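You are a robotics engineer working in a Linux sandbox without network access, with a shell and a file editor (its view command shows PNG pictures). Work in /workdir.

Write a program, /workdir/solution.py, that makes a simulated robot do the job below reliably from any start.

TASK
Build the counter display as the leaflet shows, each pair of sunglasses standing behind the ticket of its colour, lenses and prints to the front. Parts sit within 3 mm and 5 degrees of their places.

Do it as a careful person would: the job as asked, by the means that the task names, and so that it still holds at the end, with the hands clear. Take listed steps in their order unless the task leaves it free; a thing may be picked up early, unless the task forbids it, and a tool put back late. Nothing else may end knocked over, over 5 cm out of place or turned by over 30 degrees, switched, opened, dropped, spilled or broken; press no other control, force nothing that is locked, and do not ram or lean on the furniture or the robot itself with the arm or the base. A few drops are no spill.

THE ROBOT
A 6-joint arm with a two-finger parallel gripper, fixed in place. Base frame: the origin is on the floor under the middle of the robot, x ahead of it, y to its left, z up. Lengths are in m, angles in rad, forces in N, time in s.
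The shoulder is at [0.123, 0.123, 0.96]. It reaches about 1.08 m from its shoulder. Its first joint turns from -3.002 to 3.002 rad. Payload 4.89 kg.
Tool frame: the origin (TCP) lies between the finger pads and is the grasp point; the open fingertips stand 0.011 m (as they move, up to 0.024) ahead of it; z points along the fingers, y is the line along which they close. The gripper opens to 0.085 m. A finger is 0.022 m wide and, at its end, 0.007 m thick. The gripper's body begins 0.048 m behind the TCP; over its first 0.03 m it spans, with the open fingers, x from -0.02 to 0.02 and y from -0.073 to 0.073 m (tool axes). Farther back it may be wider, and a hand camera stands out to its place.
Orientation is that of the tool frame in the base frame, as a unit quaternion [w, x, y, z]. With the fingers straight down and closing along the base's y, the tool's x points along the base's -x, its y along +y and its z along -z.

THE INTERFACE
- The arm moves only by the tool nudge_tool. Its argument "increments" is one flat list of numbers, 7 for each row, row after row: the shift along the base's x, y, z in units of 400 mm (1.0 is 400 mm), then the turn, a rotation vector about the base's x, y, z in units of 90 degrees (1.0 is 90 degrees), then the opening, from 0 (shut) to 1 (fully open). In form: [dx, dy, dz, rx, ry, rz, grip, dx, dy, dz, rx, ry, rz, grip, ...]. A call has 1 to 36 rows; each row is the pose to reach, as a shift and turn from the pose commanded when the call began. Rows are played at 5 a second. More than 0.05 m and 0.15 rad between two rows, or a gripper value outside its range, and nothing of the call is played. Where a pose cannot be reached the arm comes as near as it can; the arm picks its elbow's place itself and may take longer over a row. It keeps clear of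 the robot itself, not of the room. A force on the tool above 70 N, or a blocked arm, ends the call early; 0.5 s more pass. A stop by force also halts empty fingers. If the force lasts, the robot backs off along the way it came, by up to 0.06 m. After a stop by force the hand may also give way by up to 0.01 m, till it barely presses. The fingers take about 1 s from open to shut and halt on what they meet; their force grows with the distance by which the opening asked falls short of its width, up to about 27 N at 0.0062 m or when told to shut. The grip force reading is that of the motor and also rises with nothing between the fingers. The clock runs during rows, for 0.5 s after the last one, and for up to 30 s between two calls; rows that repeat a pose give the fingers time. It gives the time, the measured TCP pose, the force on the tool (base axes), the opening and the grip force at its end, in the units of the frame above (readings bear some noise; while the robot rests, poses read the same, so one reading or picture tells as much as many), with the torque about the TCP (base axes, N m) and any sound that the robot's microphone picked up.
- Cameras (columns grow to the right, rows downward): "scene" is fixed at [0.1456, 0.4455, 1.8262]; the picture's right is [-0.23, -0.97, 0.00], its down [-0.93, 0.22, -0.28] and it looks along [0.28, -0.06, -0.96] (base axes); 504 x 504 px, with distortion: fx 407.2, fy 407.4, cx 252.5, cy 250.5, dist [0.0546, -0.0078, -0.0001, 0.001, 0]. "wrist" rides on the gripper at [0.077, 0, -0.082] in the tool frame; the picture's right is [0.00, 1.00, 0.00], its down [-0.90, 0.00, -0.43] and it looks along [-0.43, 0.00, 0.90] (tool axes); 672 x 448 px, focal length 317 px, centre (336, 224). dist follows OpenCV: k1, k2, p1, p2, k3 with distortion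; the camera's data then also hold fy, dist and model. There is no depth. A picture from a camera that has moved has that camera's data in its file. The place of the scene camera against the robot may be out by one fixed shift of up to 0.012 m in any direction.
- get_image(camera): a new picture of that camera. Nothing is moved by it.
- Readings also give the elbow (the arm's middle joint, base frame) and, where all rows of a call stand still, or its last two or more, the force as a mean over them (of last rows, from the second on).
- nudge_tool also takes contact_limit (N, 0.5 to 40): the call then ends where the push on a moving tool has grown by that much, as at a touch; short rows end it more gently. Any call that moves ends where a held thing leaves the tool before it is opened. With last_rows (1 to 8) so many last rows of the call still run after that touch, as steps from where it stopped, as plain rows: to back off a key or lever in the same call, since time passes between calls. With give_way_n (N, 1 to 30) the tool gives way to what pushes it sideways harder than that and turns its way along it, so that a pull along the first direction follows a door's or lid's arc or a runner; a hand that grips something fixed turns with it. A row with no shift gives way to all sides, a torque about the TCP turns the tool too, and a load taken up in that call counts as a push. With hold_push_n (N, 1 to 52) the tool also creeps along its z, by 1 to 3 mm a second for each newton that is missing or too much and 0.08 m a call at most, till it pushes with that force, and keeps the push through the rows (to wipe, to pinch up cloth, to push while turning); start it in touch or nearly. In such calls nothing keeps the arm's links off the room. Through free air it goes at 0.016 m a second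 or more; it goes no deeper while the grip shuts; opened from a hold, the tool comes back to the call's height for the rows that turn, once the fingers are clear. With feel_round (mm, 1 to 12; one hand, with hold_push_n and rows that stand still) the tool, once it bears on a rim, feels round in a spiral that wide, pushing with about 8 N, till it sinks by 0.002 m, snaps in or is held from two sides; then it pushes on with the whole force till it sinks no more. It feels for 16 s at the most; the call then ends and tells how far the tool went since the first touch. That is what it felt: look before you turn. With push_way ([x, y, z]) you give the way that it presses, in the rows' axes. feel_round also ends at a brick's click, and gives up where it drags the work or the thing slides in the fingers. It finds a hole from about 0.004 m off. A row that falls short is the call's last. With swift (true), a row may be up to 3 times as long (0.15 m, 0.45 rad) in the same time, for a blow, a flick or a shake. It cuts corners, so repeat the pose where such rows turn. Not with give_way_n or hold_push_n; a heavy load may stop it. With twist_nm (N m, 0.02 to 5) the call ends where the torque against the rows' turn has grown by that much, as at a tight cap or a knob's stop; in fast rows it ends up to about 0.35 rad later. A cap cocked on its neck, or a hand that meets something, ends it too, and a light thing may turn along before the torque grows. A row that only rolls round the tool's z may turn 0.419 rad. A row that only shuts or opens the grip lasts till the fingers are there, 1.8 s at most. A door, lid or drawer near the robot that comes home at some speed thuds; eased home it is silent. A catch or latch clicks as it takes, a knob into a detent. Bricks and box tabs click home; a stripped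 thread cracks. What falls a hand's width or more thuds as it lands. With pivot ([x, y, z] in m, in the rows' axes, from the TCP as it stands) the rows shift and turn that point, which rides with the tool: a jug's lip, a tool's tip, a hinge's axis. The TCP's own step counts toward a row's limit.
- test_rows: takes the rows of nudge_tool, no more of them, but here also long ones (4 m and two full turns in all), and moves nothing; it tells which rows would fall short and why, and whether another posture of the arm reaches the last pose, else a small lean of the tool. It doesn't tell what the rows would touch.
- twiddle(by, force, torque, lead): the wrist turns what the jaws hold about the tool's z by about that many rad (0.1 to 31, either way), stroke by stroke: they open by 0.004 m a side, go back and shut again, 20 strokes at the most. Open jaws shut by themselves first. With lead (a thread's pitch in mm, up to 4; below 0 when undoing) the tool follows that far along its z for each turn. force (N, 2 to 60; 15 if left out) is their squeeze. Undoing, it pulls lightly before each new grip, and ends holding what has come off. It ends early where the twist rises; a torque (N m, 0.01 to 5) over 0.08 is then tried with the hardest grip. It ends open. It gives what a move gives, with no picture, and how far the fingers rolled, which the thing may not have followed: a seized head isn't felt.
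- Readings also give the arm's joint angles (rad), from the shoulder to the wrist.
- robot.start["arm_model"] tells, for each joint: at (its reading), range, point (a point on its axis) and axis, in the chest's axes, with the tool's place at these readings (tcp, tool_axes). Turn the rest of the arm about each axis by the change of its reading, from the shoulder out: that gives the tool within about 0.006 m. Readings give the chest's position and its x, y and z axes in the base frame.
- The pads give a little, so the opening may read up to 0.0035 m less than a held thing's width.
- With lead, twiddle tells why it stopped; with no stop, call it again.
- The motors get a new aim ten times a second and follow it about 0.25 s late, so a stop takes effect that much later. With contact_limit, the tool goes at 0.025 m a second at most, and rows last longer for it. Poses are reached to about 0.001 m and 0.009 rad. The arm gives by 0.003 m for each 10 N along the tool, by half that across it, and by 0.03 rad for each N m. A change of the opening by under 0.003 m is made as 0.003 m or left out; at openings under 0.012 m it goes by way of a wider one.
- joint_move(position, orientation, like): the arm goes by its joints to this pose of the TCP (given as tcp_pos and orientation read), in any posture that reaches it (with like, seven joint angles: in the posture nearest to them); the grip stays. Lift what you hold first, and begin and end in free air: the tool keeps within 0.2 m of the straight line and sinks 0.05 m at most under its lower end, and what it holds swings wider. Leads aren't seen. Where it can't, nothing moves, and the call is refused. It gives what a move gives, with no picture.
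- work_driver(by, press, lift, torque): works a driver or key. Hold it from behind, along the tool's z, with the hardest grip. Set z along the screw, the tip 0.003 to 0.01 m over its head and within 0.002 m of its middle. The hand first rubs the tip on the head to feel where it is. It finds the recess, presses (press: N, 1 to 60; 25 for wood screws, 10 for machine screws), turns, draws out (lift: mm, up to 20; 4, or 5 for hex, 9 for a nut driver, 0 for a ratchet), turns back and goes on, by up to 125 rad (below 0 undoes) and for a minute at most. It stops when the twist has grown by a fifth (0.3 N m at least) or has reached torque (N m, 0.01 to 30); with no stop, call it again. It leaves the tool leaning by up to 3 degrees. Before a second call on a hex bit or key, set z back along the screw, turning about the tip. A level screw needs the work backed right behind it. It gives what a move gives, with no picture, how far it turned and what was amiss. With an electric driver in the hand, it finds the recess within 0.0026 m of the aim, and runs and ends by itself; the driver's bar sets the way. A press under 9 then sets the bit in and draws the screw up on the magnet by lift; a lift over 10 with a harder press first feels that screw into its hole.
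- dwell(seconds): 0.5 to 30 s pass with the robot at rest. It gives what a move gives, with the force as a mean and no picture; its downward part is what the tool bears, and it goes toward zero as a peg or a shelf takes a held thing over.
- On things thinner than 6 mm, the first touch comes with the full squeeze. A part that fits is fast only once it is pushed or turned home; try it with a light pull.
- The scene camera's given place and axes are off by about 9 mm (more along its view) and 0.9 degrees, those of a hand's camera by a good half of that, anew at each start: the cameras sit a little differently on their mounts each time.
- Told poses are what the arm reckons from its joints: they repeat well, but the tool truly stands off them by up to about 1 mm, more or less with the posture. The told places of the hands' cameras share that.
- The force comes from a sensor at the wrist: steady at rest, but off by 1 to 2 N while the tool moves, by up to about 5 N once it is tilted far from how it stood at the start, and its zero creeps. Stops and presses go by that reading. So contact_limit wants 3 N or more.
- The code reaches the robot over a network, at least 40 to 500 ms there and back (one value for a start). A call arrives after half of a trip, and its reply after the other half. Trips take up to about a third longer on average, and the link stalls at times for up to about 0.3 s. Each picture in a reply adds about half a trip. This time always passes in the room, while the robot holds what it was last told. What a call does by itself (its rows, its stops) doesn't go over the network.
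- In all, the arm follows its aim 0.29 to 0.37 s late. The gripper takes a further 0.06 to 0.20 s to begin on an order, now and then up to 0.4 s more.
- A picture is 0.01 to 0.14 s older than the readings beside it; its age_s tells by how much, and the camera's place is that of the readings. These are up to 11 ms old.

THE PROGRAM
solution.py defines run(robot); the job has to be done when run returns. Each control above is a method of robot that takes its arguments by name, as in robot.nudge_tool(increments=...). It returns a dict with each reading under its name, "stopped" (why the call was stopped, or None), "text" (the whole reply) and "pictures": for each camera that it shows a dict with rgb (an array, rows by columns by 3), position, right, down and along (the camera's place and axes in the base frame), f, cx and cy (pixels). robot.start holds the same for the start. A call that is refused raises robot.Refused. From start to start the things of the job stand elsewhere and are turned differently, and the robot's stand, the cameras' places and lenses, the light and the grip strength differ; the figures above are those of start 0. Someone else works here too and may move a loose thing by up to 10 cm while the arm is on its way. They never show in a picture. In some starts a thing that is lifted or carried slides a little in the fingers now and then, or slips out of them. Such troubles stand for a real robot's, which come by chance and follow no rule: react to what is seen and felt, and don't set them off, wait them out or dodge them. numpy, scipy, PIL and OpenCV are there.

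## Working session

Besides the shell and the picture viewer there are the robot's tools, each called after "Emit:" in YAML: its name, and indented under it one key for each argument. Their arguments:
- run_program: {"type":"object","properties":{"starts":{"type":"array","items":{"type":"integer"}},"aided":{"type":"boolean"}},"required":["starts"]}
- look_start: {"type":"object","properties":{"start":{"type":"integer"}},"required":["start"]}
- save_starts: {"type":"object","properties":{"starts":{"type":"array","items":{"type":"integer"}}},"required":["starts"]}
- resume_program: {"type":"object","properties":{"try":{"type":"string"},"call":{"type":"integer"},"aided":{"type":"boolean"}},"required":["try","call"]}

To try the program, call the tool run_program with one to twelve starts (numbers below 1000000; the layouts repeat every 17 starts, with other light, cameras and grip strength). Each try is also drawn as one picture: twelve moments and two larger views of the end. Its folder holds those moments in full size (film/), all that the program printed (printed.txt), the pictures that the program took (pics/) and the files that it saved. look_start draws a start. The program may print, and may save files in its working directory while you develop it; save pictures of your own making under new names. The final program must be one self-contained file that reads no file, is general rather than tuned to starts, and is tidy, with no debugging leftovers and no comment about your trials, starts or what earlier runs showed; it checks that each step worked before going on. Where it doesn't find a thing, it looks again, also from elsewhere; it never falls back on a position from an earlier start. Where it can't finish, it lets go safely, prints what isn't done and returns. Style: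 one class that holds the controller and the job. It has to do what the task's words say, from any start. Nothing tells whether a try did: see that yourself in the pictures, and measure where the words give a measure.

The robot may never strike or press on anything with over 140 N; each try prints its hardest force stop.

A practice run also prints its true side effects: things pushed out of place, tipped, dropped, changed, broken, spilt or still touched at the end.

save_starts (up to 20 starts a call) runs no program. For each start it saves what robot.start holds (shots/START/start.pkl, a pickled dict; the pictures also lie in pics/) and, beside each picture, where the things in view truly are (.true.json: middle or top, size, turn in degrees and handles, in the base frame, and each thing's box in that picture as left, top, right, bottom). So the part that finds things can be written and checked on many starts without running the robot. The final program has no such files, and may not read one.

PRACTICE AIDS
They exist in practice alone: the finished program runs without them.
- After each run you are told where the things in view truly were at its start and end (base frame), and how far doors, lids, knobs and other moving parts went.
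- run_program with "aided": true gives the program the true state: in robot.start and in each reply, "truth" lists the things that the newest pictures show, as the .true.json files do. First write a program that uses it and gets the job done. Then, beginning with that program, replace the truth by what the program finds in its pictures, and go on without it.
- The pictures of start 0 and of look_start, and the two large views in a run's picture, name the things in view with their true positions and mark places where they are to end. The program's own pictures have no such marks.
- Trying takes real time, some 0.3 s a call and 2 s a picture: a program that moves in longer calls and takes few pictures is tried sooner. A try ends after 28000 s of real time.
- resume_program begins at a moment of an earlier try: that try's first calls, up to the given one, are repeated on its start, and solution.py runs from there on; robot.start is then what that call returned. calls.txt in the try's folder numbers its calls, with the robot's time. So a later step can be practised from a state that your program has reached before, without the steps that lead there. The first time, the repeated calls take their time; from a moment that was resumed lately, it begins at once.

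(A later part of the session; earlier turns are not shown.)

```bash
cd /workdir; ls; wc -l part*.py; cat mk.sh; cat s2.sh
```

```text
K1.npy
__pycache__
an.py
b1.py
base1.npy
c152.py
c157.py
c157b.py
c159.py
c164.py
c164b.py
c164c.py
c176.py
ch.py
core.py
dbg.py
dev.py
e.py
e1.py
e10.py
e11.py
e12.py
e13.py
e2.py
e3.py
e4.py
e5.py
e6.py
e7.py
e8.py
e9.py
e_a.py
e_b.py
e_c.py
e_d.py
ed.py
en2.py
ends.py
exp1.py
explore.py
eye1.npy
f1.py
f2.py
f3.py
f4.py
f5.py
f6.py
f7.py
f8.py
f9.py
fin.py
final.py
g1.py
g2.py
g3.py
g4.py
g5.py
g6.py
g_S.pkl
g_items.pkl
g_p.npy
g_p2.npy
ge.py
gr.py
gs.py
gstat.py
gy.py
h1.py
h2.py
h3.py
h4.py
h5.py
he1.npy
hg.pkl
hg.py
hg2.py
hg3.py
hset.pkl
hset.py
j1.py
j2.py
j3.py
k1.py
k2.py
lg.sh
lint.py
m1.py
m2.py
m3.py
m4.py
m5.py
m6.py
m7.py
main.py
main_v1.py
mem.py
mk.sh
mont.py
ms.py
ms2.py
mset.pkl
o0.txt
o1.txt
off.py
p1.py
p1_v10.py
p1_v11.py
p1_v12.py
p1_v13.py
p1_v14.py
p1_v15.py
p1_v16.py
p1_v17.py
p1_v18.py
p1_v2.py
p1_v21.py
p1_v3.py
p1_v4.py
p1_v5.py
p1_v6.py
p1_v7.py
p1_v8.py
p1_v9.py
p2.py
p2_v10.py
p2_v11.py
p2_v12.py
p2_v13.py
p2_v14.py
p2_v15.py
p2_v16.py
p2_v17.py
p2_v18.py
p2_v2.py
p2_v21.py
p2_v3.py
p2_v4.py
p2_v5.py
p2_v6.py
p2_v7.py
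p2_v8.py
p2_v9.py
p3_v10.py
p3_v11.py
p3_v12.py
p3_v13.py
p3_v14.py
p3_v15.py
p3_v16.py
p3_v17.py
p3_v18.py
p3_v19.py
p3_v2.py
p3_v20.py
p3_v21.py
p3_v3.py
p3_v4.py
p3_v5.py
p3_v6.py
p3_v7.py
p3_v8.py
p3_v9.py
part1.py
part2.py
part3.py
pics
poses1.pkl
probe.py
q1.py
r1.py
r2.py
r2a.txt
r2b.txt
rec.py
resume_staged.txt
resume_staged2.txt
rk.pkl
rk.py
rk2.py
rk3.py
rp.py
runs
rw.py
s2.sh
safe_035.py
safe_048.py
safe_080.py
ser.py
shots
show.py
sl.py
sm.py
sm.sh
solution.py
st
stage.py
start0
sx.sh
t1.py
t10.py
t11.py
t12.py
t13.py
t14.py
t15.py
t156.py
t16.py
t17.py
t18.py
t19.py
t2.py
t20.py
t21.py
t22.py
t23.py
t24.py
t3.py
t4.py
t5.py
t6.py
t7.py
t8.py
t9.py
te.py
tk.py
tl.py
tr.py
truth.py
ts.py
u1.py
u2.py
v
viz.py
w1.py
w2.py
w3.py
w4.py
w5.pkl
w5.py
w6.py
wrapper.py
wrapper_cur.py
y1.py
y2.py
z1.py
z2.py
zh.py
zm.py
   433 part1.py
   547 part2.py
  1195 part3.py
  2175 total
cat /workdir/part1.py /workdir/part2.py /workdir/part3.py > /workdir/main.py
python3 sm.py "$@" | grep -v -E "mirror ins -?[0-5] \| #[0-9]+ NOTE square -?[012]... False$|^   ins  \| #[0-9]+ draw [^|]*$" | sed -E 's/NOTE recover \(([0-9.]+ [0-9.]+) [^|]*/rec \1 /g' | cut -c1-260
```

```bash
cd /workdir; cat part1.py
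```

```text
"""Builds the sunglasses counter display that the leaflet shows.

All lengths are in mm and all poses are 4 x 4 matrices in the robot's base frame.
A part's own frame has x to the right, y to the back and z up from its underside.

The hand camera is calibrated on the display's base. Each part is found by its colour and then
fitted by its edges. A grasp is chosen that is free and within reach both where the part lies and
where it goes. Over its seat, part and seat are measured in one picture; the part is then lowered
by feel, let go and looked at again.
"""
import contextlib
import itertools
from types import SimpleNamespace

import cv2
import numpy as np
from scipy.optimize import least_squares, linear_sum_assignment, minimize
from scipy.spatial.transform import Rotation
from dbg import DBG

DEG = np.pi / 180


class Record(SimpleNamespace):
    """Named fields, compared by identity."""
    __eq__, __ne__, __hash__ = object.__eq__, object.__ne__, object.__hash__


class Setback(Exception):
    """A step did not work."""


# ---------------------------------------------------------------- poses

def pose(x=0.0, y=0.0, z=0.0, yaw=0.0):
    c, s = np.cos(yaw), np.sin(yaw)
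    return np.array([[c, -s, 0, x], [s, c, 0, y], [0, 0, 1, z], [0, 0, 0, 1.0]])


def twist(v):
    """The pose of a shift v[:3] and a rotation vector v[3:]; also for rows of them."""
    v = np.asarray(v, float)
    T = np.zeros(v.shape[:-1] + (4, 4))
    T[..., :3, :3] = Rotation.from_rotvec(v[..., 3:6]).as_matrix()
    T[..., :3, 3] = v[..., :3]
    T[..., 3, 3] = 1
    return T


def turn(axis, angle):
    return twist(np.r_[0, 0, 0, np.eye(3)["xyz".index(axis)] * angle])


def inv(T):
    return np.linalg.inv(T)


def apply(T, P):
    return np.asarray(P, float) @ T[:3, :3].T + T[:3, 3]


def yaw_of(T):
    return np.arctan2(T[1, 0], T[0, 0])


def rotvec(T):
    return Rotation.from_matrix(T[..., :3, :3]).as_rotvec()


def shifted(T, d):
    U = T.copy()
    U[:3, 3] += d
    return U


def raised(T, dz):
    return shifted(T, (0, 0, dz))


def apart(A, B):
    return np.linalg.norm(A[..., :3, 3] - B[..., :3, 3], axis=-1)


def angle(A, B):
    return np.linalg.norm(rotvec(A @ inv(B)), axis=-1)


def angle_about(axis, a, b):
    return np.arctan2((np.cross(a, b) * axis).sum(-1), (a * b).sum(-1))


DOWN = np.diag([-1.0, 1, -1, 1])
MOUNT = pose(77, 0, -81.7, 90 * DEG) @ turn("x", -25.5 * DEG)
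ON_SIDE, ON_FACE = turn("y", 90 * DEG), turn("x", 90 * DEG)
TABLE_GUESS = 740.0


# ---------------------------------------------------------------- shapes

def block(w, d, z0, z1, x=0.0, y=0.0):
    return [[x - w / 2, y - d / 2, z0], [x + w / 2, y + d / 2, z1]]


def rim(w, d, z, x=0.0, y=0.0):
    c = [(x + a * w / 2, y + b * d / 2, z) for a, b in ((-1, -1), (1, -1), (1, 1), (-1, 1))]
    return [(c[i], c[(i + 1) % 4]) for i in range(4)]


def corners(w, d, z0, z1):
    return [((a * w / 2, b * d / 2, z0), (a * w / 2, b * d / 2, z1)) for a in (-1, 1) for b in (-1, 1)]


def cuboid(w, d, h):
    return rim(w, d, 0) + rim(w, d, h) + corners(w, d, 0, h)


def shape(name, lines, boxes, step, **more):
    """Points, directions and radii along a thing's edges and round bars, the boxes that it fills, and how it is handled.

    A line that is listed more than once counts that much more in a fit.
    screens: the boxes that hide its own edges.
    tone, bar, level: its material, and its outline (length, width, free margin) from above at that height.
    turns: in how many ways it fits its seat. sided: its outline tells front from back.
    lettering: half width, bottom and top of the print on its front.
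    play: how it may shift and lean in a rack, as the spans and steps of a search and the spreads of a fit.
    grips: (yaw of the jaws, x, y, z of the pads' middle, how far the fingertips pass that point, cost).
    falls: the turns by which it may lie after a fall.
    """
    points, directions = [], []
    for line in lines:
        a, b = (np.r_[end, 0.0][:4] for end in line)
        length = np.linalg.norm((b - a)[:3])
        n = max(1, round(length / step))
        inset = 0 if a[3] else min(1.2 / length, 0.2)
        points.append(a + (b - a) * (inset + (1 - 2 * inset) * (np.arange(n)[:, None] + 0.5) / n))
        directions.append(np.tile((b - a)[:3] / length, (n, 1)))
    points, boxes = np.vstack(points), np.array(boxes, float)
    usual = dict(tone=None, turns=1, sided=False, lettering=None, screens=boxes, falls=())
    return Record(**dict(usual, **more), name=name, boxes=boxes, size=boxes[:, 1].max(0) - boxes[:, 0].min(0),
                  P=points[:, :3], R=points[:, 3], D=np.vstack(directions))


def outline(form, eye):
    """Points and directions along a shape's edges; those of its round bars depend on the eye's place."""
    if not form.R.any():
        return form.P, form.D
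    rays = form.P - eye
    across = np.cross(form.D, rays)
    across *= (form.R / np.linalg.norm(across, axis=1))[:, None]
    P = np.vstack([rays + across, rays - across])
    passing = (rays ** 2).sum(1) - (P @ rays.T) ** 2 / (P ** 2).sum(1)[:, None]
    free = (passing > np.maximum(form.R - 0.4, 0) ** 2 - 1e-3).all(1)
    return P[free] + eye, np.vstack([form.D, form.D])[free]


def peg_play(height):
    return (1, 1, 0, 9 / height, 9 / height, 0), (1, 1, 1, 1.3 / height, 1.3 / height, 1), (0.6, 0.6, 0.4, 0.01, 0.01, 0.02)


def post(name, height):
    top = rim(16, 16, height) + rim(10, 10, height + 8.6) + rim(7.2, 7.2, height + 10)
    lines = cuboid(16, 16, height) + top + corners(10, 10, height, height + 8.6)
    return shape(name, lines, [block(16, 16, 0, height), block(10, 10, height, height + 8.6)], 1.5,
                 tone="metal", bar=(15, 15, 8), level=height + 4, turns=4, play=peg_play(height), falls=[ON_SIDE],
                 grips=[(yaw, 0, 0, height - down, 9, cost) for yaw in (0, 90) for down, cost in ((11, 0), (6, 0.6))])


def upright():
    half = [(-9, -6), (9, -6), (9, -3.3), (3.5, -3.3), (3.5, 3.3), (9, 3.3)]
    top = [(s * x, s * y, 166) for s in (1, -1) for x, y in half]
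    lines = list(zip(top, top[1:] + top[:1])) * 2 + rim(20, 14, 164.9) + rim(20, 14, 0) * 2 + corners(20, 14, 0, 164.9)
    boxes = [block(20, 3.4, 0, 166, 0, s * 5.3) for s in (-1, 1)] + [block(8, 14, 0, 166)]
    return shape("upright", lines, boxes, 2.0, screens=np.array([block(20, 14, 0, 164.9), block(18, 12, 0, 166)]),
                 tone="metal", bar=(20, 14, 8), level=166, turns=2, play=peg_play(166),
                 falls=[ON_SIDE, ON_SIDE @ turn("z", 90 * DEG)], grips=[(yaw, 0, 0, 146, 12, yaw / 90) for yaw in (0, 90)])


def sunglasses():
    lens = [(7.8, 34, 3.2), (13.2, 42, 3.1), (23.5, 44.4, 3.1), (46.3, 44.6, 3.1), (57, 42, 3), (60.4, 32.6, 3.1), (59.4, 20, 2.9),
            (55.6, 8.5, 2.3), (47, 3, 2.1), (35, 2, 2), (24.5, 3, 2.1), (15.6, 10, 2.4), (11, 20, 2.4), (7.8, 34, 3.2)]
    brow = [(12, 37.2, 3.3), (22, 40.5, 3.3), (35, 41.2, 3.3), (48, 40.3, 3.3), (57, 37.3, 3.3)]
    bridge = [(0, 33, 2.1), (8, 31.3, 2.1)]
    temples = [[(-64, 1.8, 33.5), (25, 10.1, 33.5), (43.6, 10.7, 26.5), (57.7, 11.2, 16), (69.7, 11.3, 5.5)],
               [(64, 1.8, 33.5), (-25, 3, 33.5), (-45, 2.6, 27.5), (-57.3, 2.4, 16), (-69.8, 2, 5.5)]]
    chains = [[(s * x, -10.2, z, r) for x, z, r in chain] for s in (-1, 1) for chain in (lens, brow, bridge)]
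    chains += [[(*point, 1.8) for point in temple] for temple in temples]
    ends = [(w, d, h, s * x, y, z) for s in (-1, 1)
            for w, d, h, x, y, z in ((7.8, 11.7, 10, 66.2, -7, 29.9), (5, 4.5, 5, 66.5, 1.1, 33.5))]
    lines = [line for chain in chains for line in zip(chain, chain[1:])]
    lines += [np.add(line, end[3:]) for end in ends for line in cuboid(*end[:3])]
    screens = [block(w, d, z, z + h, x, y) for w, d, h, x, y, z in ends] + [block(38, 1, 9, 38, s * 35, -10.2) for s in (-1, 1)]
    return shape("sunglasses", lines, [block(144, 26, 0, 40), block(126, 6, 0, 47, 0, -10)], 2.0, screens=np.array(screens),
                 sided=True, bar=(140, 20, 12), level=32,
                 falls=[ON_FACE, inv(ON_FACE) @ turn("z", -5 * DEG), turn("x", -150 * DEG)],
                 grips=[(1.5 * (x <= 0), x, 0.04 * x - 1.25, 35, past, cost + 6 * (x == 0))
                        for x in (-24, 24, 0) for past, cost in ((9, 0), (6, 0.6))])


HOLES = [(x, y, w, d) for s in (-1, 1)
         for x, y, w, d in ((85 * s, -56, 16.6, 16.6), (85 * s, 16, 16.6, 16.6), (75 * s, 74, 20.6, 14.6))]
BASE = shape("base", rim(350, 190, 22) + [e for x, y, w, d in HOLES for e in rim(w, d, 20.8, x, y) * 2],
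             [block(350, 190, 0, 20.6)], 3.0, sided=True, tone="wood", bar=(350, 190, 25), level=22)
SLOT = rim(38.6, 5.6, 22, 0, -19.5)
CRADLE = shape("cradle", cuboid(162, 51, 22) + rim(162, 51, 12) + rim(156, 33, 20.6, 0, 6) + SLOT * 3
               + (SLOT * 2 + rim(162, 51, 22))[1::2] * 2 + rim(12, 12, 0, 0, 6) * 4,
               [block(162, 51, 0, 20.6)], 2.0, sided=True, tone="white", bar=(162, 51, 8), level=21,
               falls=[ON_FACE @ ON_FACE, ON_FACE, inv(ON_FACE), ON_SIDE, inv(ON_SIDE)],
               grips=[(0, x, 0, z, 8, abs(x) / 8 + (z - 12) / 7) for x in (0, -12, 12, -25, 25, -40, 40) for z in (12, 16)])
HEADER = shape("header", cuboid(196, 26, 36) + (rim(22, 16, 0, -75) + rim(22, 16, 0, 75)) * 3, [block(196, 26, 0, 36)], 2.0,
               tone="wood", bar=(196, 28, 12), level=30, falls=[ON_FACE, ON_FACE @ ON_FACE, ON_SIDE], lettering=(75, 8, 28),
               grips=[(0, 0, 0, z, past, cost) for z, past, cost in ((20, 11, 0), (26, 11, 0.6), (30, 6, 4))])
MIRROR = shape("mirror", cuboid(140, 3, 138) + rim(140, 3, 138)[1::2] * 5 + rim(140, 3, 0)[1::2] * 3,
               [block(140, 3, 0, 138)], 2.0, turns=2, falls=[ON_FACE],
               play=((0, 0, 0, 0.07, 0, 0.012), (1, 1, 1, 0.007, 1, 0.012), (0, 0.5, 0.5, 0.02, 0.001, 0.01)),
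               grips=[(0, 0, 0, z, 11, (118 - z) / 50) for z in (118, 98, 87, 80)])
TICKET = shape("ticket", cuboid(36, 3, 24) + (rim(36, 3, 24)[1::2] + rim(36, 3, 0)[1::2]) * 2,
               [block(36, 3, 0, 24)], 1.0, bar=(36, 6, 8), level=20, falls=[ON_FACE, ON_SIDE], lettering=(13, 2, 23),
               play=((2, 0, 0, 0.33, 0, 0.03), (1, 1, 1, 0.03, 1, 0.03), (0.6, 0.15, 0.2, 0.03, 0.005, 0.015)),
               grips=[(0, 0, 0, 19, 7, 0), (0, 0, 0, 19, 4, 0.6)])
TALL_POST, SHORT_POST, UPRIGHT, GLASSES = post("tall post", 86), post("short post", 36), upright(), sunglasses()
POST_HOLES, TICKET_SLOTS = range(-125, 126, 50), range(-90, 91, 60)
POST_RACK = shape("post rack", cuboid(300, 50, 20) + [e for x in POST_HOLES for e in rim(18, 17, 20, x)[1::2]],
                  [block(300, 50, 0, 20)], 3.0, tone="slate", bar=(300, 50, 15), level=18)
TICKET_RACK = shape("ticket rack", cuboid(240, 32, 12) + [e for x in TICKET_SLOTS for e in rim(38.6, 5.6, 12, x)[1::2] * 2],
                    [block(240, 32, 0, 12)], 3.0, tone="slate", bar=(240, 32, 12), level=11)
STAND = shape("mirror stand", cuboid(160, 56, 24) + rim(144, 7, 24), [block(160, 56, 0, 24)], 3.0,
              screens=np.array([block(160, 56, 0, 24), block(140, 3, 0, 144)]), tone="slate", bar=(160, 54, 12), level=20)
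RACKS = {POST_RACK: [(pose(x, 0, 6, np.pi / 2), (UPRIGHT, TALL_POST)) for x in POST_HOLES],
         TICKET_RACK: [(pose(x, 0, 5), (TICKET,)) for x in TICKET_SLOTS], STAND: [(pose(z=6), (MIRROR,))]}
REST = pose(0, -20, 22)
SHEET = pose(z=45) @ turn("x", 60 * DEG)
PLAN = shape("plan", apply(SHEET, rim(126, 68.4, 0)), [block(126, 1, -2, -1)], 2.0, tone="wood", bar=(126, 70, 12), level=45)
EDGE = shape("table's edge", [((-200, 0, 0), (200, 0, 0))], [block(2000, 900, -50, -6, 0, 450)], 3.0)
PLAN_SCALE = 126 / 350
LEAFLET = np.array([block(440, 316, -60, 0, -98, 102)])

# The ranges of tints(), less those of the table, that each material takes.
TONES = {"white": ((-0.16, 0.07), (0.08, 0.36), (-0.22, 9)), "metal": ((-0.2, 0.03), (0.09, 0.36), (-0.5, 9)),
         "slate": ((-0.3, -0.06), (0.13, 0.42), (-1.1, -0.08)), "wood": ((0.13, 0.8), (-0.45, 0.15), (-1.7, 0.1)),
         "pink": ((0.18, 9), (0.17, 9), (-9, 9)), "yellow": ((0.04, 0.42), (-9, -0.33), (-9, 9)),
         "blue": ((-9, -0.07), (0.42, 9), (-9, 9)), "green": ((-9, -0.18), (-0.9, 0.1), (-9, 9))}
COLOURS = ("pink", "yellow", "blue", "green")

# Where a part is tried, beside its measured seat; the seat is measured anew before each round.
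AIMS = [[(0, 0)], [(0, 0), (1.2, 0), (-1.2, 0), (0, 1.2), (0, -1.2)], [(0, 0), (2.4, 0), (-2.4, 0), (0, 2.4), (0, -2.4)],
        [(1.5, 1.5), (-1.5, -1.5), (1.5, -1.5), (-1.5, 1.5), (3.6, 0), (-3.6, 0)]]
MIRROR_AIMS = [[(x, 0)] for x in (0, 0, 2, -2, 0, 3.5, -3.5)]


def fingertip(gap):
    """How far the fingertips stand ahead of the tool's origin."""
    return np.sqrt(57.5 ** 2 - (gap / 2 - 5.5) ** 2) - 33


def hand_boxes(gap):
    """The boxes that the hand fills: six for the fingers, eight for their links, then palm and camera."""
    h, t = gap / 2, fingertip(gap)
    swing = 0.58 - np.arcsin((h - 5.5) / 57.5)
    joint, knuckle = np.array([h + 25.5, t - 51]), np.array([30.6, -83.5]) + 31.7 * np.array([np.cos(swing), np.sin(swing)])
    parts = [(h, h + 7.5, 11, t - 38, t), (h + 3, h + 14, 8, t - 38, t - 12), (h + 1, h + 24, 14, t - 50, t - 33)]
    for s in (0, 1 / 3, 2 / 3, 1):
        y, z = joint + s * (knuckle - joint)
        parts.append((min(h + 1, h + 1 + s * (5 - h)), y + 6.5, 20, z - 9, z + 7))
    return np.array([block(2 * w, b - a, z0, z1, 0, s * (a + b) / 2) for a, b, w, z0, z1 in parts for s in (-1, 1)]
                    + [block(40, 40, -76, -48), block(80, 80, -200, -76), block(60, 64, -125, -70, 70)])


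def hidden(eye, P, boxes, margin):
    """Which of the points lie behind a box, seen from the eye."""
    d = P - eye
    d = np.where(abs(d) < 1e-9, 1e-9, d)[:, None]
    a, b = (boxes[:, 0] - margin - eye) / d, (boxes[:, 1] + margin - eye) / d
    near, far = np.minimum(a, b).max(2), np.maximum(a, b).min(2)
    return ((near < far) & (near < 1) & (far > 0)).any(1)


def solids(T, boxes):
    """The middle poses and half sizes of boxes given in the frames T."""
    frames = np.tile(np.eye(4), (len(boxes), 1, 1))
    frames[:, :3, 3] = boxes.mean(1)
    return T[..., None, :, :] @ frames, (boxes[:, 1] - boxes[:, 0]) / 2


def obstacles(things, fixtures=()):
    """The boxes of things and fixtures, all in one list."""
    return [np.concatenate(part) for part in zip(*(solids(t.T, t.form.boxes) for t in things), *fixtures)]


def gaps(A, a, B, b):
    """The least distance, or a little less, from each of the boxes (A, a) to any of the boxes (B, b)."""
    A, a = A[..., None, :3, :].astype(np.float32), a[..., None, :].astype(np.float32)
    B, b = B[:, :3].astype(np.float32), b.astype(np.float32)
    R = abs(A[..., :3].swapaxes(-1, -2) @ B[..., :3])
    d = (B[..., 3] - A[..., 3])[..., None]
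    own = abs((d * A[..., :3]).sum(-2)) - a - (R * b[:, None]).sum(-1)
    other = abs((d * B[..., :3]).sum(-2)) - b - (R * a[..., None]).sum(-2)
    return np.maximum(own, other).max(-1).min(-1)


def thing_at(form, T, colour=None, on=None, **more):
    """A thing of the job.

    on, slot, sunk: the rack or base that carries it, its pose on that, and how deep it sits.
    home: the same for the rack that it came from. origin: where it was last picked up.
    astray: it has to be searched for. failed: the grasps that did not work on it.
    """
    usual = dict(slot=None, sunk=0.0, home=None, origin=T, astray=False, failed=[])
    return Record(**dict(usual, **more), form=form, T=T, colour=colour, on=on)


def extent(form, T):
    """The lowest and the highest corner of the upright box round a shape at T."""
    P, R = apply(T, form.P), form.R[:, None]
    return np.array([(P - R).min(0), (P + R).max(0)])


def middle(form, T):
    """The level frame at the middle of a shape, with its x along the longest side that shows from above."""
    along = T[:2, np.argmax(form.size * np.linalg.norm(T[:2, :3], axis=0) * (1.1, 1, 0.9))]
    return pose(*apply(T, (0, 0, form.size[2] / 2)), np.arctan2(along[1], along[0]))


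def resting(form, R):
    """The pose in which a shape, turned by R, rests on the origin."""
    low, high = extent(form, R)
    return shifted(R, -np.r_[(low + high)[:2] / 2, low[2]])


def stands(T):
    return T[2, 2] > np.cos(25 * DEG)


def retreat(T, distance):
    """The tool's pose so far back from T: straight up, or along the fingers where one of them lies beneath the other."""
    return T @ pose(z=-distance) if abs(T[2, 1]) > 0.3 else raised(T, distance)


def overlap(form, T, other):
    return gaps(*solids(T, form.boxes), *solids(other.T, other.form.boxes)).min() < -5


# ---------------------------------------------------------------- pictures

def sample(image, uv):
    flat = uv.reshape(-1, 2).astype(np.float32)
    n = len(flat)
    flat = np.vstack([flat, np.zeros((1024 - n % 1024, 2), np.float32)]).reshape(-1, 1024, 2)
    out = cv2.remap(image, flat, None, cv2.INTER_LINEAR, borderMode=cv2.BORDER_REPLICATE)
    return out.reshape(-1, *image.shape[2:])[:n].reshape(*uv.shape[:-1], *image.shape[2:])


def pixels(view, C):
    """Pixel places of points given in the camera's frame."""
    xy = C[..., :2] / np.maximum(C[..., 2:], 1e-3)
    if view.dist is not None:
        r2 = np.minimum((xy ** 2).sum(-1, keepdims=True), 2.0)
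        xy = xy * (1 + view.dist[0] * r2 + view.dist[1] * r2 ** 2)
    return xy * view.f + view.centre


def in_picture(view, uv, border=4):
    h, w = view.rgb.shape[:2]
    return (uv[..., 0] > border) & (uv[..., 0] < w - 1 - border) & (uv[..., 1] > border) & (uv[..., 1] < h - 1 - border)


def tints(rgb):
    """Log ratios of red and of blue to green, and log brightness."""
    log = np.log(rgb + 6)
    return np.stack([log[..., 0] - log[..., 1], log[..., 2] - log[..., 1], log[..., 1]], -1)


def ramp(x, lo, hi):
    return np.clip((x - lo) / (hi - lo), 0, 1)


def edge_offsets(view, uv, normal, reach):
    """How far along its normal the nearest strong edge lies from each point, and its strength."""
    s = np.arange(-reach - 1, reach + 1.01, 0.5)
    line = uv[:, None] + s[:, None] * normal[:, None]
    along = (normal[:, ::-1] * (1, -1))[:, None]
    profile = sum(sample(view.smooth, line + k * along) for k in (-1.2, 0, 1.2)) / 3
    g = np.linalg.norm(profile[:, 2:] - profile[:, :-2], axis=2) / (profile[:, 1:-1].mean((1, 2))[:, None] + 30)
    s, a, b, c = s[2:-2], g[:, :-2], g[:, 1:-1], g[:, 2:]
    peaks = (b >= a) & (b > c)
    k = np.argmax(peaks * np.sqrt(b) * np.exp(-0.5 * (s / (0.7 * reach)) ** 2), axis=1)
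    a, b, c, peak = (m[np.arange(len(k)), k] for m in (a, b, c, peaks))
    return s[k] + 0.25 * (a - c) / np.minimum(a - 2 * b + c, -1e-9) * peak, b * peak


def slopes(view, blur):
    """The picture's structure tensor at that blur, relative to its brightness."""
    if blur not in view.slopes:
        image = cv2.GaussianBlur(np.float32(view.rgb), (0, 0), blur)
        gain = (max(blur, 1.0) / (image.mean(2, keepdims=True) + 30)).astype(np.float32)
        gx, gy = (cv2.Sobel(image, -1, dx, 1 - dx, ksize=1) * gain / 2 for dx in (1, 0))
        view.slopes[blur] = np.stack([(gx * gx).sum(2), (gx * gy).sum(2), (gy * gy).sum(2)], -1)
    return view.slopes[blur]


def forget(views):
    """Frees the maps that were worked out from the views."""
    for view in views:
        view.slopes.clear()
        view.tones.clear()


def find_bars(evidence, cell, length, width, ring, count):
    """The places (column, row, yaw, score) where a bar of that size best fits a map."""
    half = int(np.hypot(length / 2 + ring, width / 2 + ring) / cell) + 2
    X, Y = np.meshgrid(*[np.arange(-half, half + 1) * cell] * 2)
    best, best_yaw = np.full(evidence.shape, -9, np.float32), np.zeros(evidence.shape)
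    step = min(15 * DEG, 0.6 * width / length, 4 * cell / length)
    for yaw in np.arange(0, np.pi / (2 if length == width else 1), step):
        out = np.maximum(abs(X * np.cos(yaw) + Y * np.sin(yaw)) - length / 2,
                         abs(Y * np.cos(yaw) - X * np.sin(yaw)) - width / 2)
        inside = np.clip(0.5 - out / cell, 0, 1)
        around = np.clip(0.5 - (out - ring) / cell, 0, 1) - inside
        kernel = (inside / inside.sum() - around / around.sum()).astype(np.float32)
        score = cv2.filter2D(evidence, -1, kernel, borderType=cv2.BORDER_CONSTANT)
        best_yaw[score > best] = yaw
        best = np.maximum(best, score)
    found = []
    rows, columns = np.indices(best.shape)
    for _ in range(count):
        row, column = np.unravel_index(np.argmax(best), best.shape)
        yaw = best_yaw[row, column]
        found.append((column, row, yaw, best[row, column]))
        dx, dy = (columns - column) * cell, (rows - row) * cell
        best[(abs(dx * np.cos(yaw) + dy * np.sin(yaw)) < 0.6 * length + 8)
             & (abs(dy * np.cos(yaw) - dx * np.sin(yaw)) < 0.6 * width + 8)] = -9
    return found
```

```bash
cd /workdir; sed -n 1,300p part2.py
```

```text
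class DisplayBuilder:
    """The arm's controller, its eyes and the job."""

    def __init__(self, robot):
        self.robot = robot
        self.eye = MOUNT.copy()
        self.table = TABLE_GUESS
        self.things, self.seats, self.midway = [], [], []
        self.fixtures = [solids(pose(z=self.table), np.array([block(3000, 3000, -50, 0)]))]
        self.base = self.held = self.grip = None
        self.opening = 85.0
        self.take_reading(robot.start)
        self.measure_arm(robot.start)

    # ------------------------------------------------------------ the arm

    def take_reading(self, reading):
        self.reading = reading
        self.tool = np.eye(4)
        self.tool[:3, :3] = Rotation.from_quat(np.roll(reading["orientation"], -1)).as_matrix()
        self.tool[:3, 3] = np.array(reading["tcp_pos"]) * 1000
        self.gap = reading["finger_gap"] * 1000
        self.force = np.array(reading["ft_force"])

    def measure_arm(self, start):
        model = start["arm_model"]
        p = np.array(model["point"] + [model["tcp"]]) * 1000
        side = np.array(model["axis"][1])
        flat = p - np.outer(p @ side, side)
        self.arm = Record(root=p[0] + np.array(start["chest position"]) * 1000, offset=(p[6] - p[0]) @ side,
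                          upper=np.linalg.norm(flat[3] - flat[1]), fore=np.linalg.norm(flat[4] - flat[3]),
                          wrist=np.linalg.norm(np.cross(p[7] - p[5], model["axis"][6])),
                          hand=(p[7] - p[5]) @ model["axis"][6], roll=model["range"][6][1] - 0.12,
                          fold=np.add(model["range"][4], (0.1, -0.1)) - np.pi / 2, rest=list(model["at"]))

    def bearing(self, T):
        return np.arctan2(T[..., 1, 3] - self.arm.root[1], T[..., 0, 3] - self.arm.root[0])

    def posture(self, T):
        """Where the joints stand for tool poses T, the reach to spare, and the wrist's state.

        fold, roll: the angles of its first and last joints. bent: the sine of the middle one's, which must not vanish.
        """
        arm, z = self.arm, T[..., :3, 2]
        hub = T[..., :3, 3] - arm.hand * z - arm.root
        q = np.arctan2(hub[..., 1], hub[..., 0]) - np.arcsin(np.minimum(arm.offset / np.hypot(hub[..., 0], hub[..., 1]), 1))
        side = np.stack([-np.sin(q), np.cos(q), 0 * q], -1)
        link = np.cross(z, side)
        bent = np.linalg.norm(link, axis=-1)
        link /= bent[..., None]
        wrist = hub - arm.wrist * link - arm.offset * side
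        span = np.linalg.norm(wrist, axis=-1, keepdims=True)
        ahead = np.minimum((span ** 2 + arm.upper ** 2 - arm.fore ** 2) / (2 * span), arm.upper)
        elbow = (wrist * ahead + np.cross(wrist, side) * np.sqrt(arm.upper ** 2 - ahead ** 2)) / span
        back, bend = -T[..., :3, 0], wrist + arm.offset * side
        joints = [hub, hub - 25 * z, bend, bend - 25 * link, wrist, wrist - 20 * side]
        joints += [wrist + s * (elbow - wrist) for s in (0.2, 0.4, 0.6)]
        return Record(joints=np.stack(joints, -2) + arm.root, spare=arm.upper + arm.fore - 5 - span[..., 0], bent=bent,
                      fold=(angle_about(side, link, wrist - elbow) + 2) % (2 * np.pi) - 2, roll=angle_about(z, link, back))

    def reaches(self, T, margin=0.0):
        posture = self.posture(T)
        return ((posture.spare > margin) & (posture.bent > 0.42) & (abs(posture.roll) < self.arm.roll)
                & (posture.fold == np.clip(posture.fold, *self.arm.fold)))

    def within_reach(self, T):
        """The poses, each drawn in toward the robot as far as the arm needs."""
        T = np.array(T)
        for _ in range(6):
            inward = (self.arm.root - T[..., :3, 3]) * (1, 1, 0)
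            inward /= np.linalg.norm(inward, axis=-1, keepdims=True)
            T[..., :3, 3] += inward * np.maximum(-self.posture(T).spare, 0)[..., None]
        return T

    def highest(self, T, extra):
        """The pose T, raised by as much of the extra height as the arm reaches."""
        poses = np.array([raised(T, more) for more in np.linspace(extra, 0, 10)])
        return poses[np.argmax(np.r_[self.reaches(poses[:-1], 2), True])]

    def between(self, A, B, step=15.0):
        """Poses from A to B, with the wrist rolling the way that its joint allows."""
        ends = np.array([A, B])
        roll, bearing = self.posture(ends).roll * (apart(A, B) > 100 or angle(A, B) > 0.1), self.bearing(ends)
        level = [pose(yaw=-b) @ T @ turn("z", -r) for T, b, r in zip(ends, bearing, roll)]
        lean = rotvec(level[1] @ inv(level[0]))
        swing = np.linalg.norm(lean) + abs(roll[1] - roll[0] - bearing[1] + bearing[0])
        n = int(max(apart(A, B), 150 * swing) / step) + 1
        s = np.arange(1, n + 1)[:, None] / n
        spin = np.eye(6)[5]
        path = (twist(spin * (bearing[0] + s * (bearing[1] - bearing[0]))) @ twist(s * np.r_[0, 0, 0, lean]) @ level[0]
                @ twist(spin * (roll[0] + s * (roll[1] - roll[0]))))
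        path[:, :3, 3] = A[:3, 3] + s * (B[:3, 3] - A[:3, 3])
        return path

    def paced(self, A, path, pace):
        """Rows from A along a path of close poses, so many mm each."""
        path = np.concatenate([[A], path])
        moves = np.c_[np.diff(path[:, :3, 3], axis=0), rotvec(path[1:] @ inv(path[:-1]))]
        cost = np.maximum(np.linalg.norm(moves[:, :3], axis=1), np.linalg.norm(moves[:, 3:], axis=1) / 0.003) / pace
        clock = np.r_[0, np.cumsum(cost + 1e-9)]
        rows = []
        for t in np.linspace(0, clock[-1], int(clock[-1]) + 2)[1:]:
            i = min(np.searchsorted(clock, t), len(moves)) - 1
            part = moves[i] * (t - clock[i]) / (clock[i + 1] - clock[i])
            rows.append(twist(np.r_[0, 0, 0, part[3:]]) @ path[i])
            rows[-1][:3, 3] = path[i, :3, 3] + part[:3]
        return rows

    def play(self, poses, **options):
        """Plays the poses as rows; tells whether all of them ran."""
        origin = self.tool
        for first in range(0, len(poses), 36):
            chunk = np.array(poses[first:first + 36])
            rows = np.c_[(chunk[:, :3, 3] - origin[:3, 3]) / 400, rotvec(chunk @ inv(origin)) / (np.pi / 2),
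                         np.full(len(chunk), np.clip(self.opening / 85, 0, 1))]
            try:
                self.take_reading(self.robot.nudge_tool(increments=rows.ravel().tolist(), **options))
            except self.robot.Refused as refusal:
                raise Setback(f"a move was refused: {refusal}")
            DBG.move(self, chunk[-1], options)
            if angle(self.tool, chunk[-1]) < 0.004:
                self.tool[:3, :3] = chunk[-1][:3, :3]
            if self.held and (self.gap < max(0.15 * self.held.width, 1) or "left the tool" in (self.reading["stopped"] or "")):
                part, self.held = self.held, None
                behind = part.origin[:3, 3] - (self.tool @ self.grip)[:3, 3]
                part.T, part.astray = shifted(self.tool @ self.grip, behind * 70 / max(np.linalg.norm(behind), 140)), True
                raise Setback(f"the {part.form.name} left the fingers")
            if self.reading["stopped"] or "out of reach" in self.reading["text"]:
                return False
            origin = chunk[-1]
        return True

    def move(self, goal, pace=20.0, **options):
        """Goes straight to the goal."""
        rows = self.paced(self.tool, self.between(self.tool, goal), pace)
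        return self.play(rows + rows[-1:] * 2, **options)

    def align(self, goal, **options):
        """Goes the last bit to the goal from one side, as the joints ignore the smallest steps; tells whether it met nothing."""
        beside = shifted(goal, pose(yaw=self.bearing(goal))[:3, :3] @ (-1, 3, 2))
        for _ in range(4):
            if not self.play(self.paced(self.tool, beside[None], 4.0) + [beside] + [goal] * 3, **options):
                return False
            DBG("align", self.tool[:3, 3] - goal[:3, 3])
            if np.linalg.norm(self.tool[:2, 3] - goal[:2, 3]) < 0.35:
                break
        return True

    def set_opening(self, opening):
        self.opening = opening
        self.play([self.tool] * 3)

    def clearance(self, poses, gap, things, load=None):
        """How near the hand, the arm and a load come to the things and fixtures, at each of the poses."""
        B, b = obstacles(things, self.fixtures)
        own = np.tile(np.eye(4), (len(poses), 9, 1, 1))
        own[..., :3, 3] = self.posture(poses).joints
        bodies = [(*solids(poses, hand_boxes(gap)), 0), (own, np.zeros((9, 3)), 48)]
        if load is not None:
            bodies += [(*solids(pose(z=sag) @ poses @ self.grip, load.form.boxes), 0) for sag in (0, -12)]
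        least = np.full(len(poses), 60.0)
        for A, a, radius in bodies:
            lo, hi = A[..., :3, 3].reshape(-1, 3).min(0), A[..., :3, 3].reshape(-1, 3).max(0)
            span = (abs(B[:, :3, :3]) @ b[..., None])[..., 0] + np.linalg.norm(a, axis=1).max() + radius + 30
            near = ((B[:, :3, 3] + span > lo) & (B[:, :3, 3] - span < hi)).all(1)
            if near.any():
                least = np.minimum(least, gaps(A, a, B[near], b[near]).min(-1) - radius)
        return least

    def sidestep(self, gap, things):
        """Goes a little aside where something overhangs the hand or its load."""
        def room(step):
            aside = shifted(self.tool, step)
            way = [shifted(self.tool, s * step) for s in (0.25, 0.5, 0.75)] + [raised(aside, z) for z in range(0, 121, 15)]
            return min(self.clearance(self.within_reach(way), gap, things, self.held).min(), 3) - 0.02 * np.linalg.norm(step)

        if room(np.zeros(3)) < -4:
            step = max((pose(yaw=k * np.pi / 4)[:3, 0] * far for far in (0, 20, 40, 70) for k in range(8)), key=room)
            DBG("NOTE sidestep", step, room(np.zeros(3)), room(step))
            if room(step) > room(np.zeros(3)) + 4:
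                self.move(self.within_reach(shifted(self.tool, step)), 8.0, contact_limit=8)

    def travel(self, goal, opening=None):
        """Goes to the goal on the lowest way that is free, and arrives with that opening."""
        if opening is not None and self.clearance(self.tool[None], opening, self.things)[0] > 10:
            self.opening = opening
        gap = self.gap if self.held else max(self.gap, self.opening)
        things = [t for t in self.things if t is not self.held]
        if apart(self.tool, goal) > 80:
            self.sidestep(gap, things)
        start, goal, best = self.tool, self.within_reach(goal), None
        ends = np.array([start, goal])
        at_ends = self.clearance(ends, gap, things, self.held)
        for rise, pull in [(None, 0)] + sorted(itertools.product((0, 30, 70, 120, 180, 250), (0, 120, 240)), key=sum):
            stops = [start, goal]
            if rise is not None:
                tops = [raised(T, ends[:, 2, 3].max() + rise - T[2, 3]) for T in ends]
                drawn = [shifted(T, pose(yaw=self.bearing(T))[:3, 0] * -min(pull, max(self.radius(T) - 480, 0))) for T in tops]
                stops[1:1] = [tops[0], *drawn, tops[1]] if pull else tops
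            legs = [self.within_reach(self.between(A, B)) for A, B in zip(stops, stops[1:]) if apart(A, B) + angle(A, B) > 0.01]
            legs = legs or [goal[None]]
            path = np.concatenate(legs)
            away = [np.linalg.norm(path[:, :2, 3] - T[:2, 3], axis=1) + 100 * angle(path, T) for T in ends]
            needed = np.minimum(18, np.minimum(*(c - 1.5 + 0.25 * d for c, d in zip(at_ends, away))))
            margin = (self.clearance(path, gap, things, self.held) - needed).min()
            if best is None or margin > best[0] + 2 or margin >= 0:
                best = margin, legs
            if margin >= 0:
                break
        DBG("travel", rise, pull, best[0], at_ends)
        if best[0] < -12:
            raise Setback("no free way was found")
        rows = [start]
        for leg in best[1]:
            rows += self.paced(rows[-1], leg, 35.0 if self.held else 45.0) + [leg[-1]]
        if not self.play(rows[1:] + rows[-1:]) and apart(self.tool, goal) > 10:
            if "out of reach" in self.reading["text"]:
                self.untangle()
            raise Setback("the arm was stopped on its way")
        if opening not in (None, self.opening):
            self.set_opening(opening)

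    def swing_aside(self, bearing):
        """Draws the arm in, high over the table, and swings it to that bearing, where it hides nothing from the scene camera."""
        for yaw in np.linspace(self.bearing(self.tool), bearing, 4):
            self.travel(pose(*self.arm.root[:2], self.table + 320, yaw) @ pose(450) @ DOWN)

    def untangle(self):
        """Rises into free air and goes by the joints to a posture like the first one."""
        self.move(raised(self.tool, max(self.table + 350 - self.tool[2, 3], 0)), 8.0, contact_limit=8)
        goal = self.within_reach(pose(*self.tool[:3, 3], self.bearing(self.tool)) @ DOWN)
        position, orientation = (goal[:3, 3] / 1000).tolist(), np.roll(Rotation.from_matrix(goal[:3, :3]).as_quat(), 1).tolist()
        if goal[2, 3] > self.table + 300:
            with contextlib.suppress(self.robot.Refused):
                self.take_reading(self.robot.joint_move(position=position, orientation=orientation, like=self.arm.rest))

    def radius(self, T):
        return np.linalg.norm(T[..., :2, 3] - self.arm.root[:2], axis=-1)

    def viewpoint(self, target, distance, heading, pitch=0.0, roll=0.0):
        """The tool pose from which the hand camera shows the target beside the fingers."""
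        T = pose(*target, heading) @ turn("x", roll) @ turn("y", -pitch) @ DOWN
        return T @ inv(self.eye @ turn("x", 6 * DEG) @ pose(z=distance))

    def look(self, target, distance, heading=None, pitch=5 * DEG, roll=0.0):
        """Takes a picture of the target from about there, or from as near to there as is free and within reach."""
        heading = self.bearing(pose(*target)) if heading is None else heading
        options = sorted(itertools.product((0, 40, 80, 130, 190), (0, 10, 20, 30)), key=lambda o: o[0] + 5 * o[1])
        poses = np.array([self.viewpoint(target, distance + more, heading, pitch + lean * DEG, roll) for more, lean in options])
        drawn = self.within_reach(poses)
        room = self.clearance(drawn, 85, [t for t in self.things if t is not self.held], self.held)
        cost = np.arange(len(poses)) + 0.3 * apart(poses, drawn) + 5 * np.maximum(25 - room, 0)
        self.travel(drawn[np.argmin(cost)], None if self.held else 85.0)
        return self.picture()

    # ------------------------------------------------------------ the eyes

    def picture(self, camera="wrist"):
        return self.make_view(self.robot.get_image(camera=camera)["pictures"][camera], camera == "wrist")

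    def make_view(self, picture, on_hand):
        told = np.eye(4)
        told[:3, :3] = Rotation.from_matrix(np.array([picture[k] for k in ("right", "down", "along")]).T).as_matrix()
        told[:3, 3] = np.array(picture["position"]) * 1000
        rgb = picture["rgb"]
        view = Record(rgb=rgb, smooth=cv2.GaussianBlur(np.float32(rgb), (0, 0), 0.6), f=picture["f"], dist=picture.get("dist"),
                      centre=np.array([picture["cx"], picture["cy"]]) - 0.5, slopes={}, tones={}, told=told, tool=None,
                      hand=hand_boxes(self.gap + 2 * bool(self.held))[:14])
        if on_hand:
            self.tool[:3, :3] = (told @ inv(MOUNT))[:3, :3]
            view.tool = self.tool.copy()
            if self.held:
                self.held.T = self.tool @ self.grip
        DBG.view(self, view)
        return view

    def camera(self, view):
        return view.told if view.tool is None else view.tool @ self.eye

    def project(self, view, T, P):
        """The pixels of points in the frame T, and which of them the picture shows past the fingers."""
        C = apply(inv(self.camera(view)) @ T, P)
        uv = pixels(view, C)
        return uv, (C[..., 2] > 20) & in_picture(view, uv) & (sample(self.past_fingers(view), uv) > 0.9)

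    def past_fingers(self, view):
        """A mask of the pixels that the fingers leave free."""
        if "free" not in view.tones:
            mask = view.tones["free"] = np.ones(view.rgb.shape[:2], np.float32)
            for lo, hi in view.hand[:10] + [[-1.5], [1.5]] if view.tool is not None else ():
                uv = pixels(view, apply(inv(self.eye), list(itertools.product(*zip(lo, hi)))))
                cv2.fillConvexPoly(mask, cv2.convexHull(np.clip(uv, -9999, 9999).astype(np.int32)), 0)
        return view.tones["free"]

    def tone(self, view, name):
        """How much each pixel looks like that material."""
        if name not in view.tones:
            tint = tints(view.smooth) - self.cast
            bare = (abs(tint[::3, ::3, :2]).max(2) < 0.04) & (abs(tint[::3, ::3, 2]) < 0.5)
            tint[..., 2] -= np.median(tint[::3, ::3, 2][bare]) if bare.sum() > 500 else 0
```

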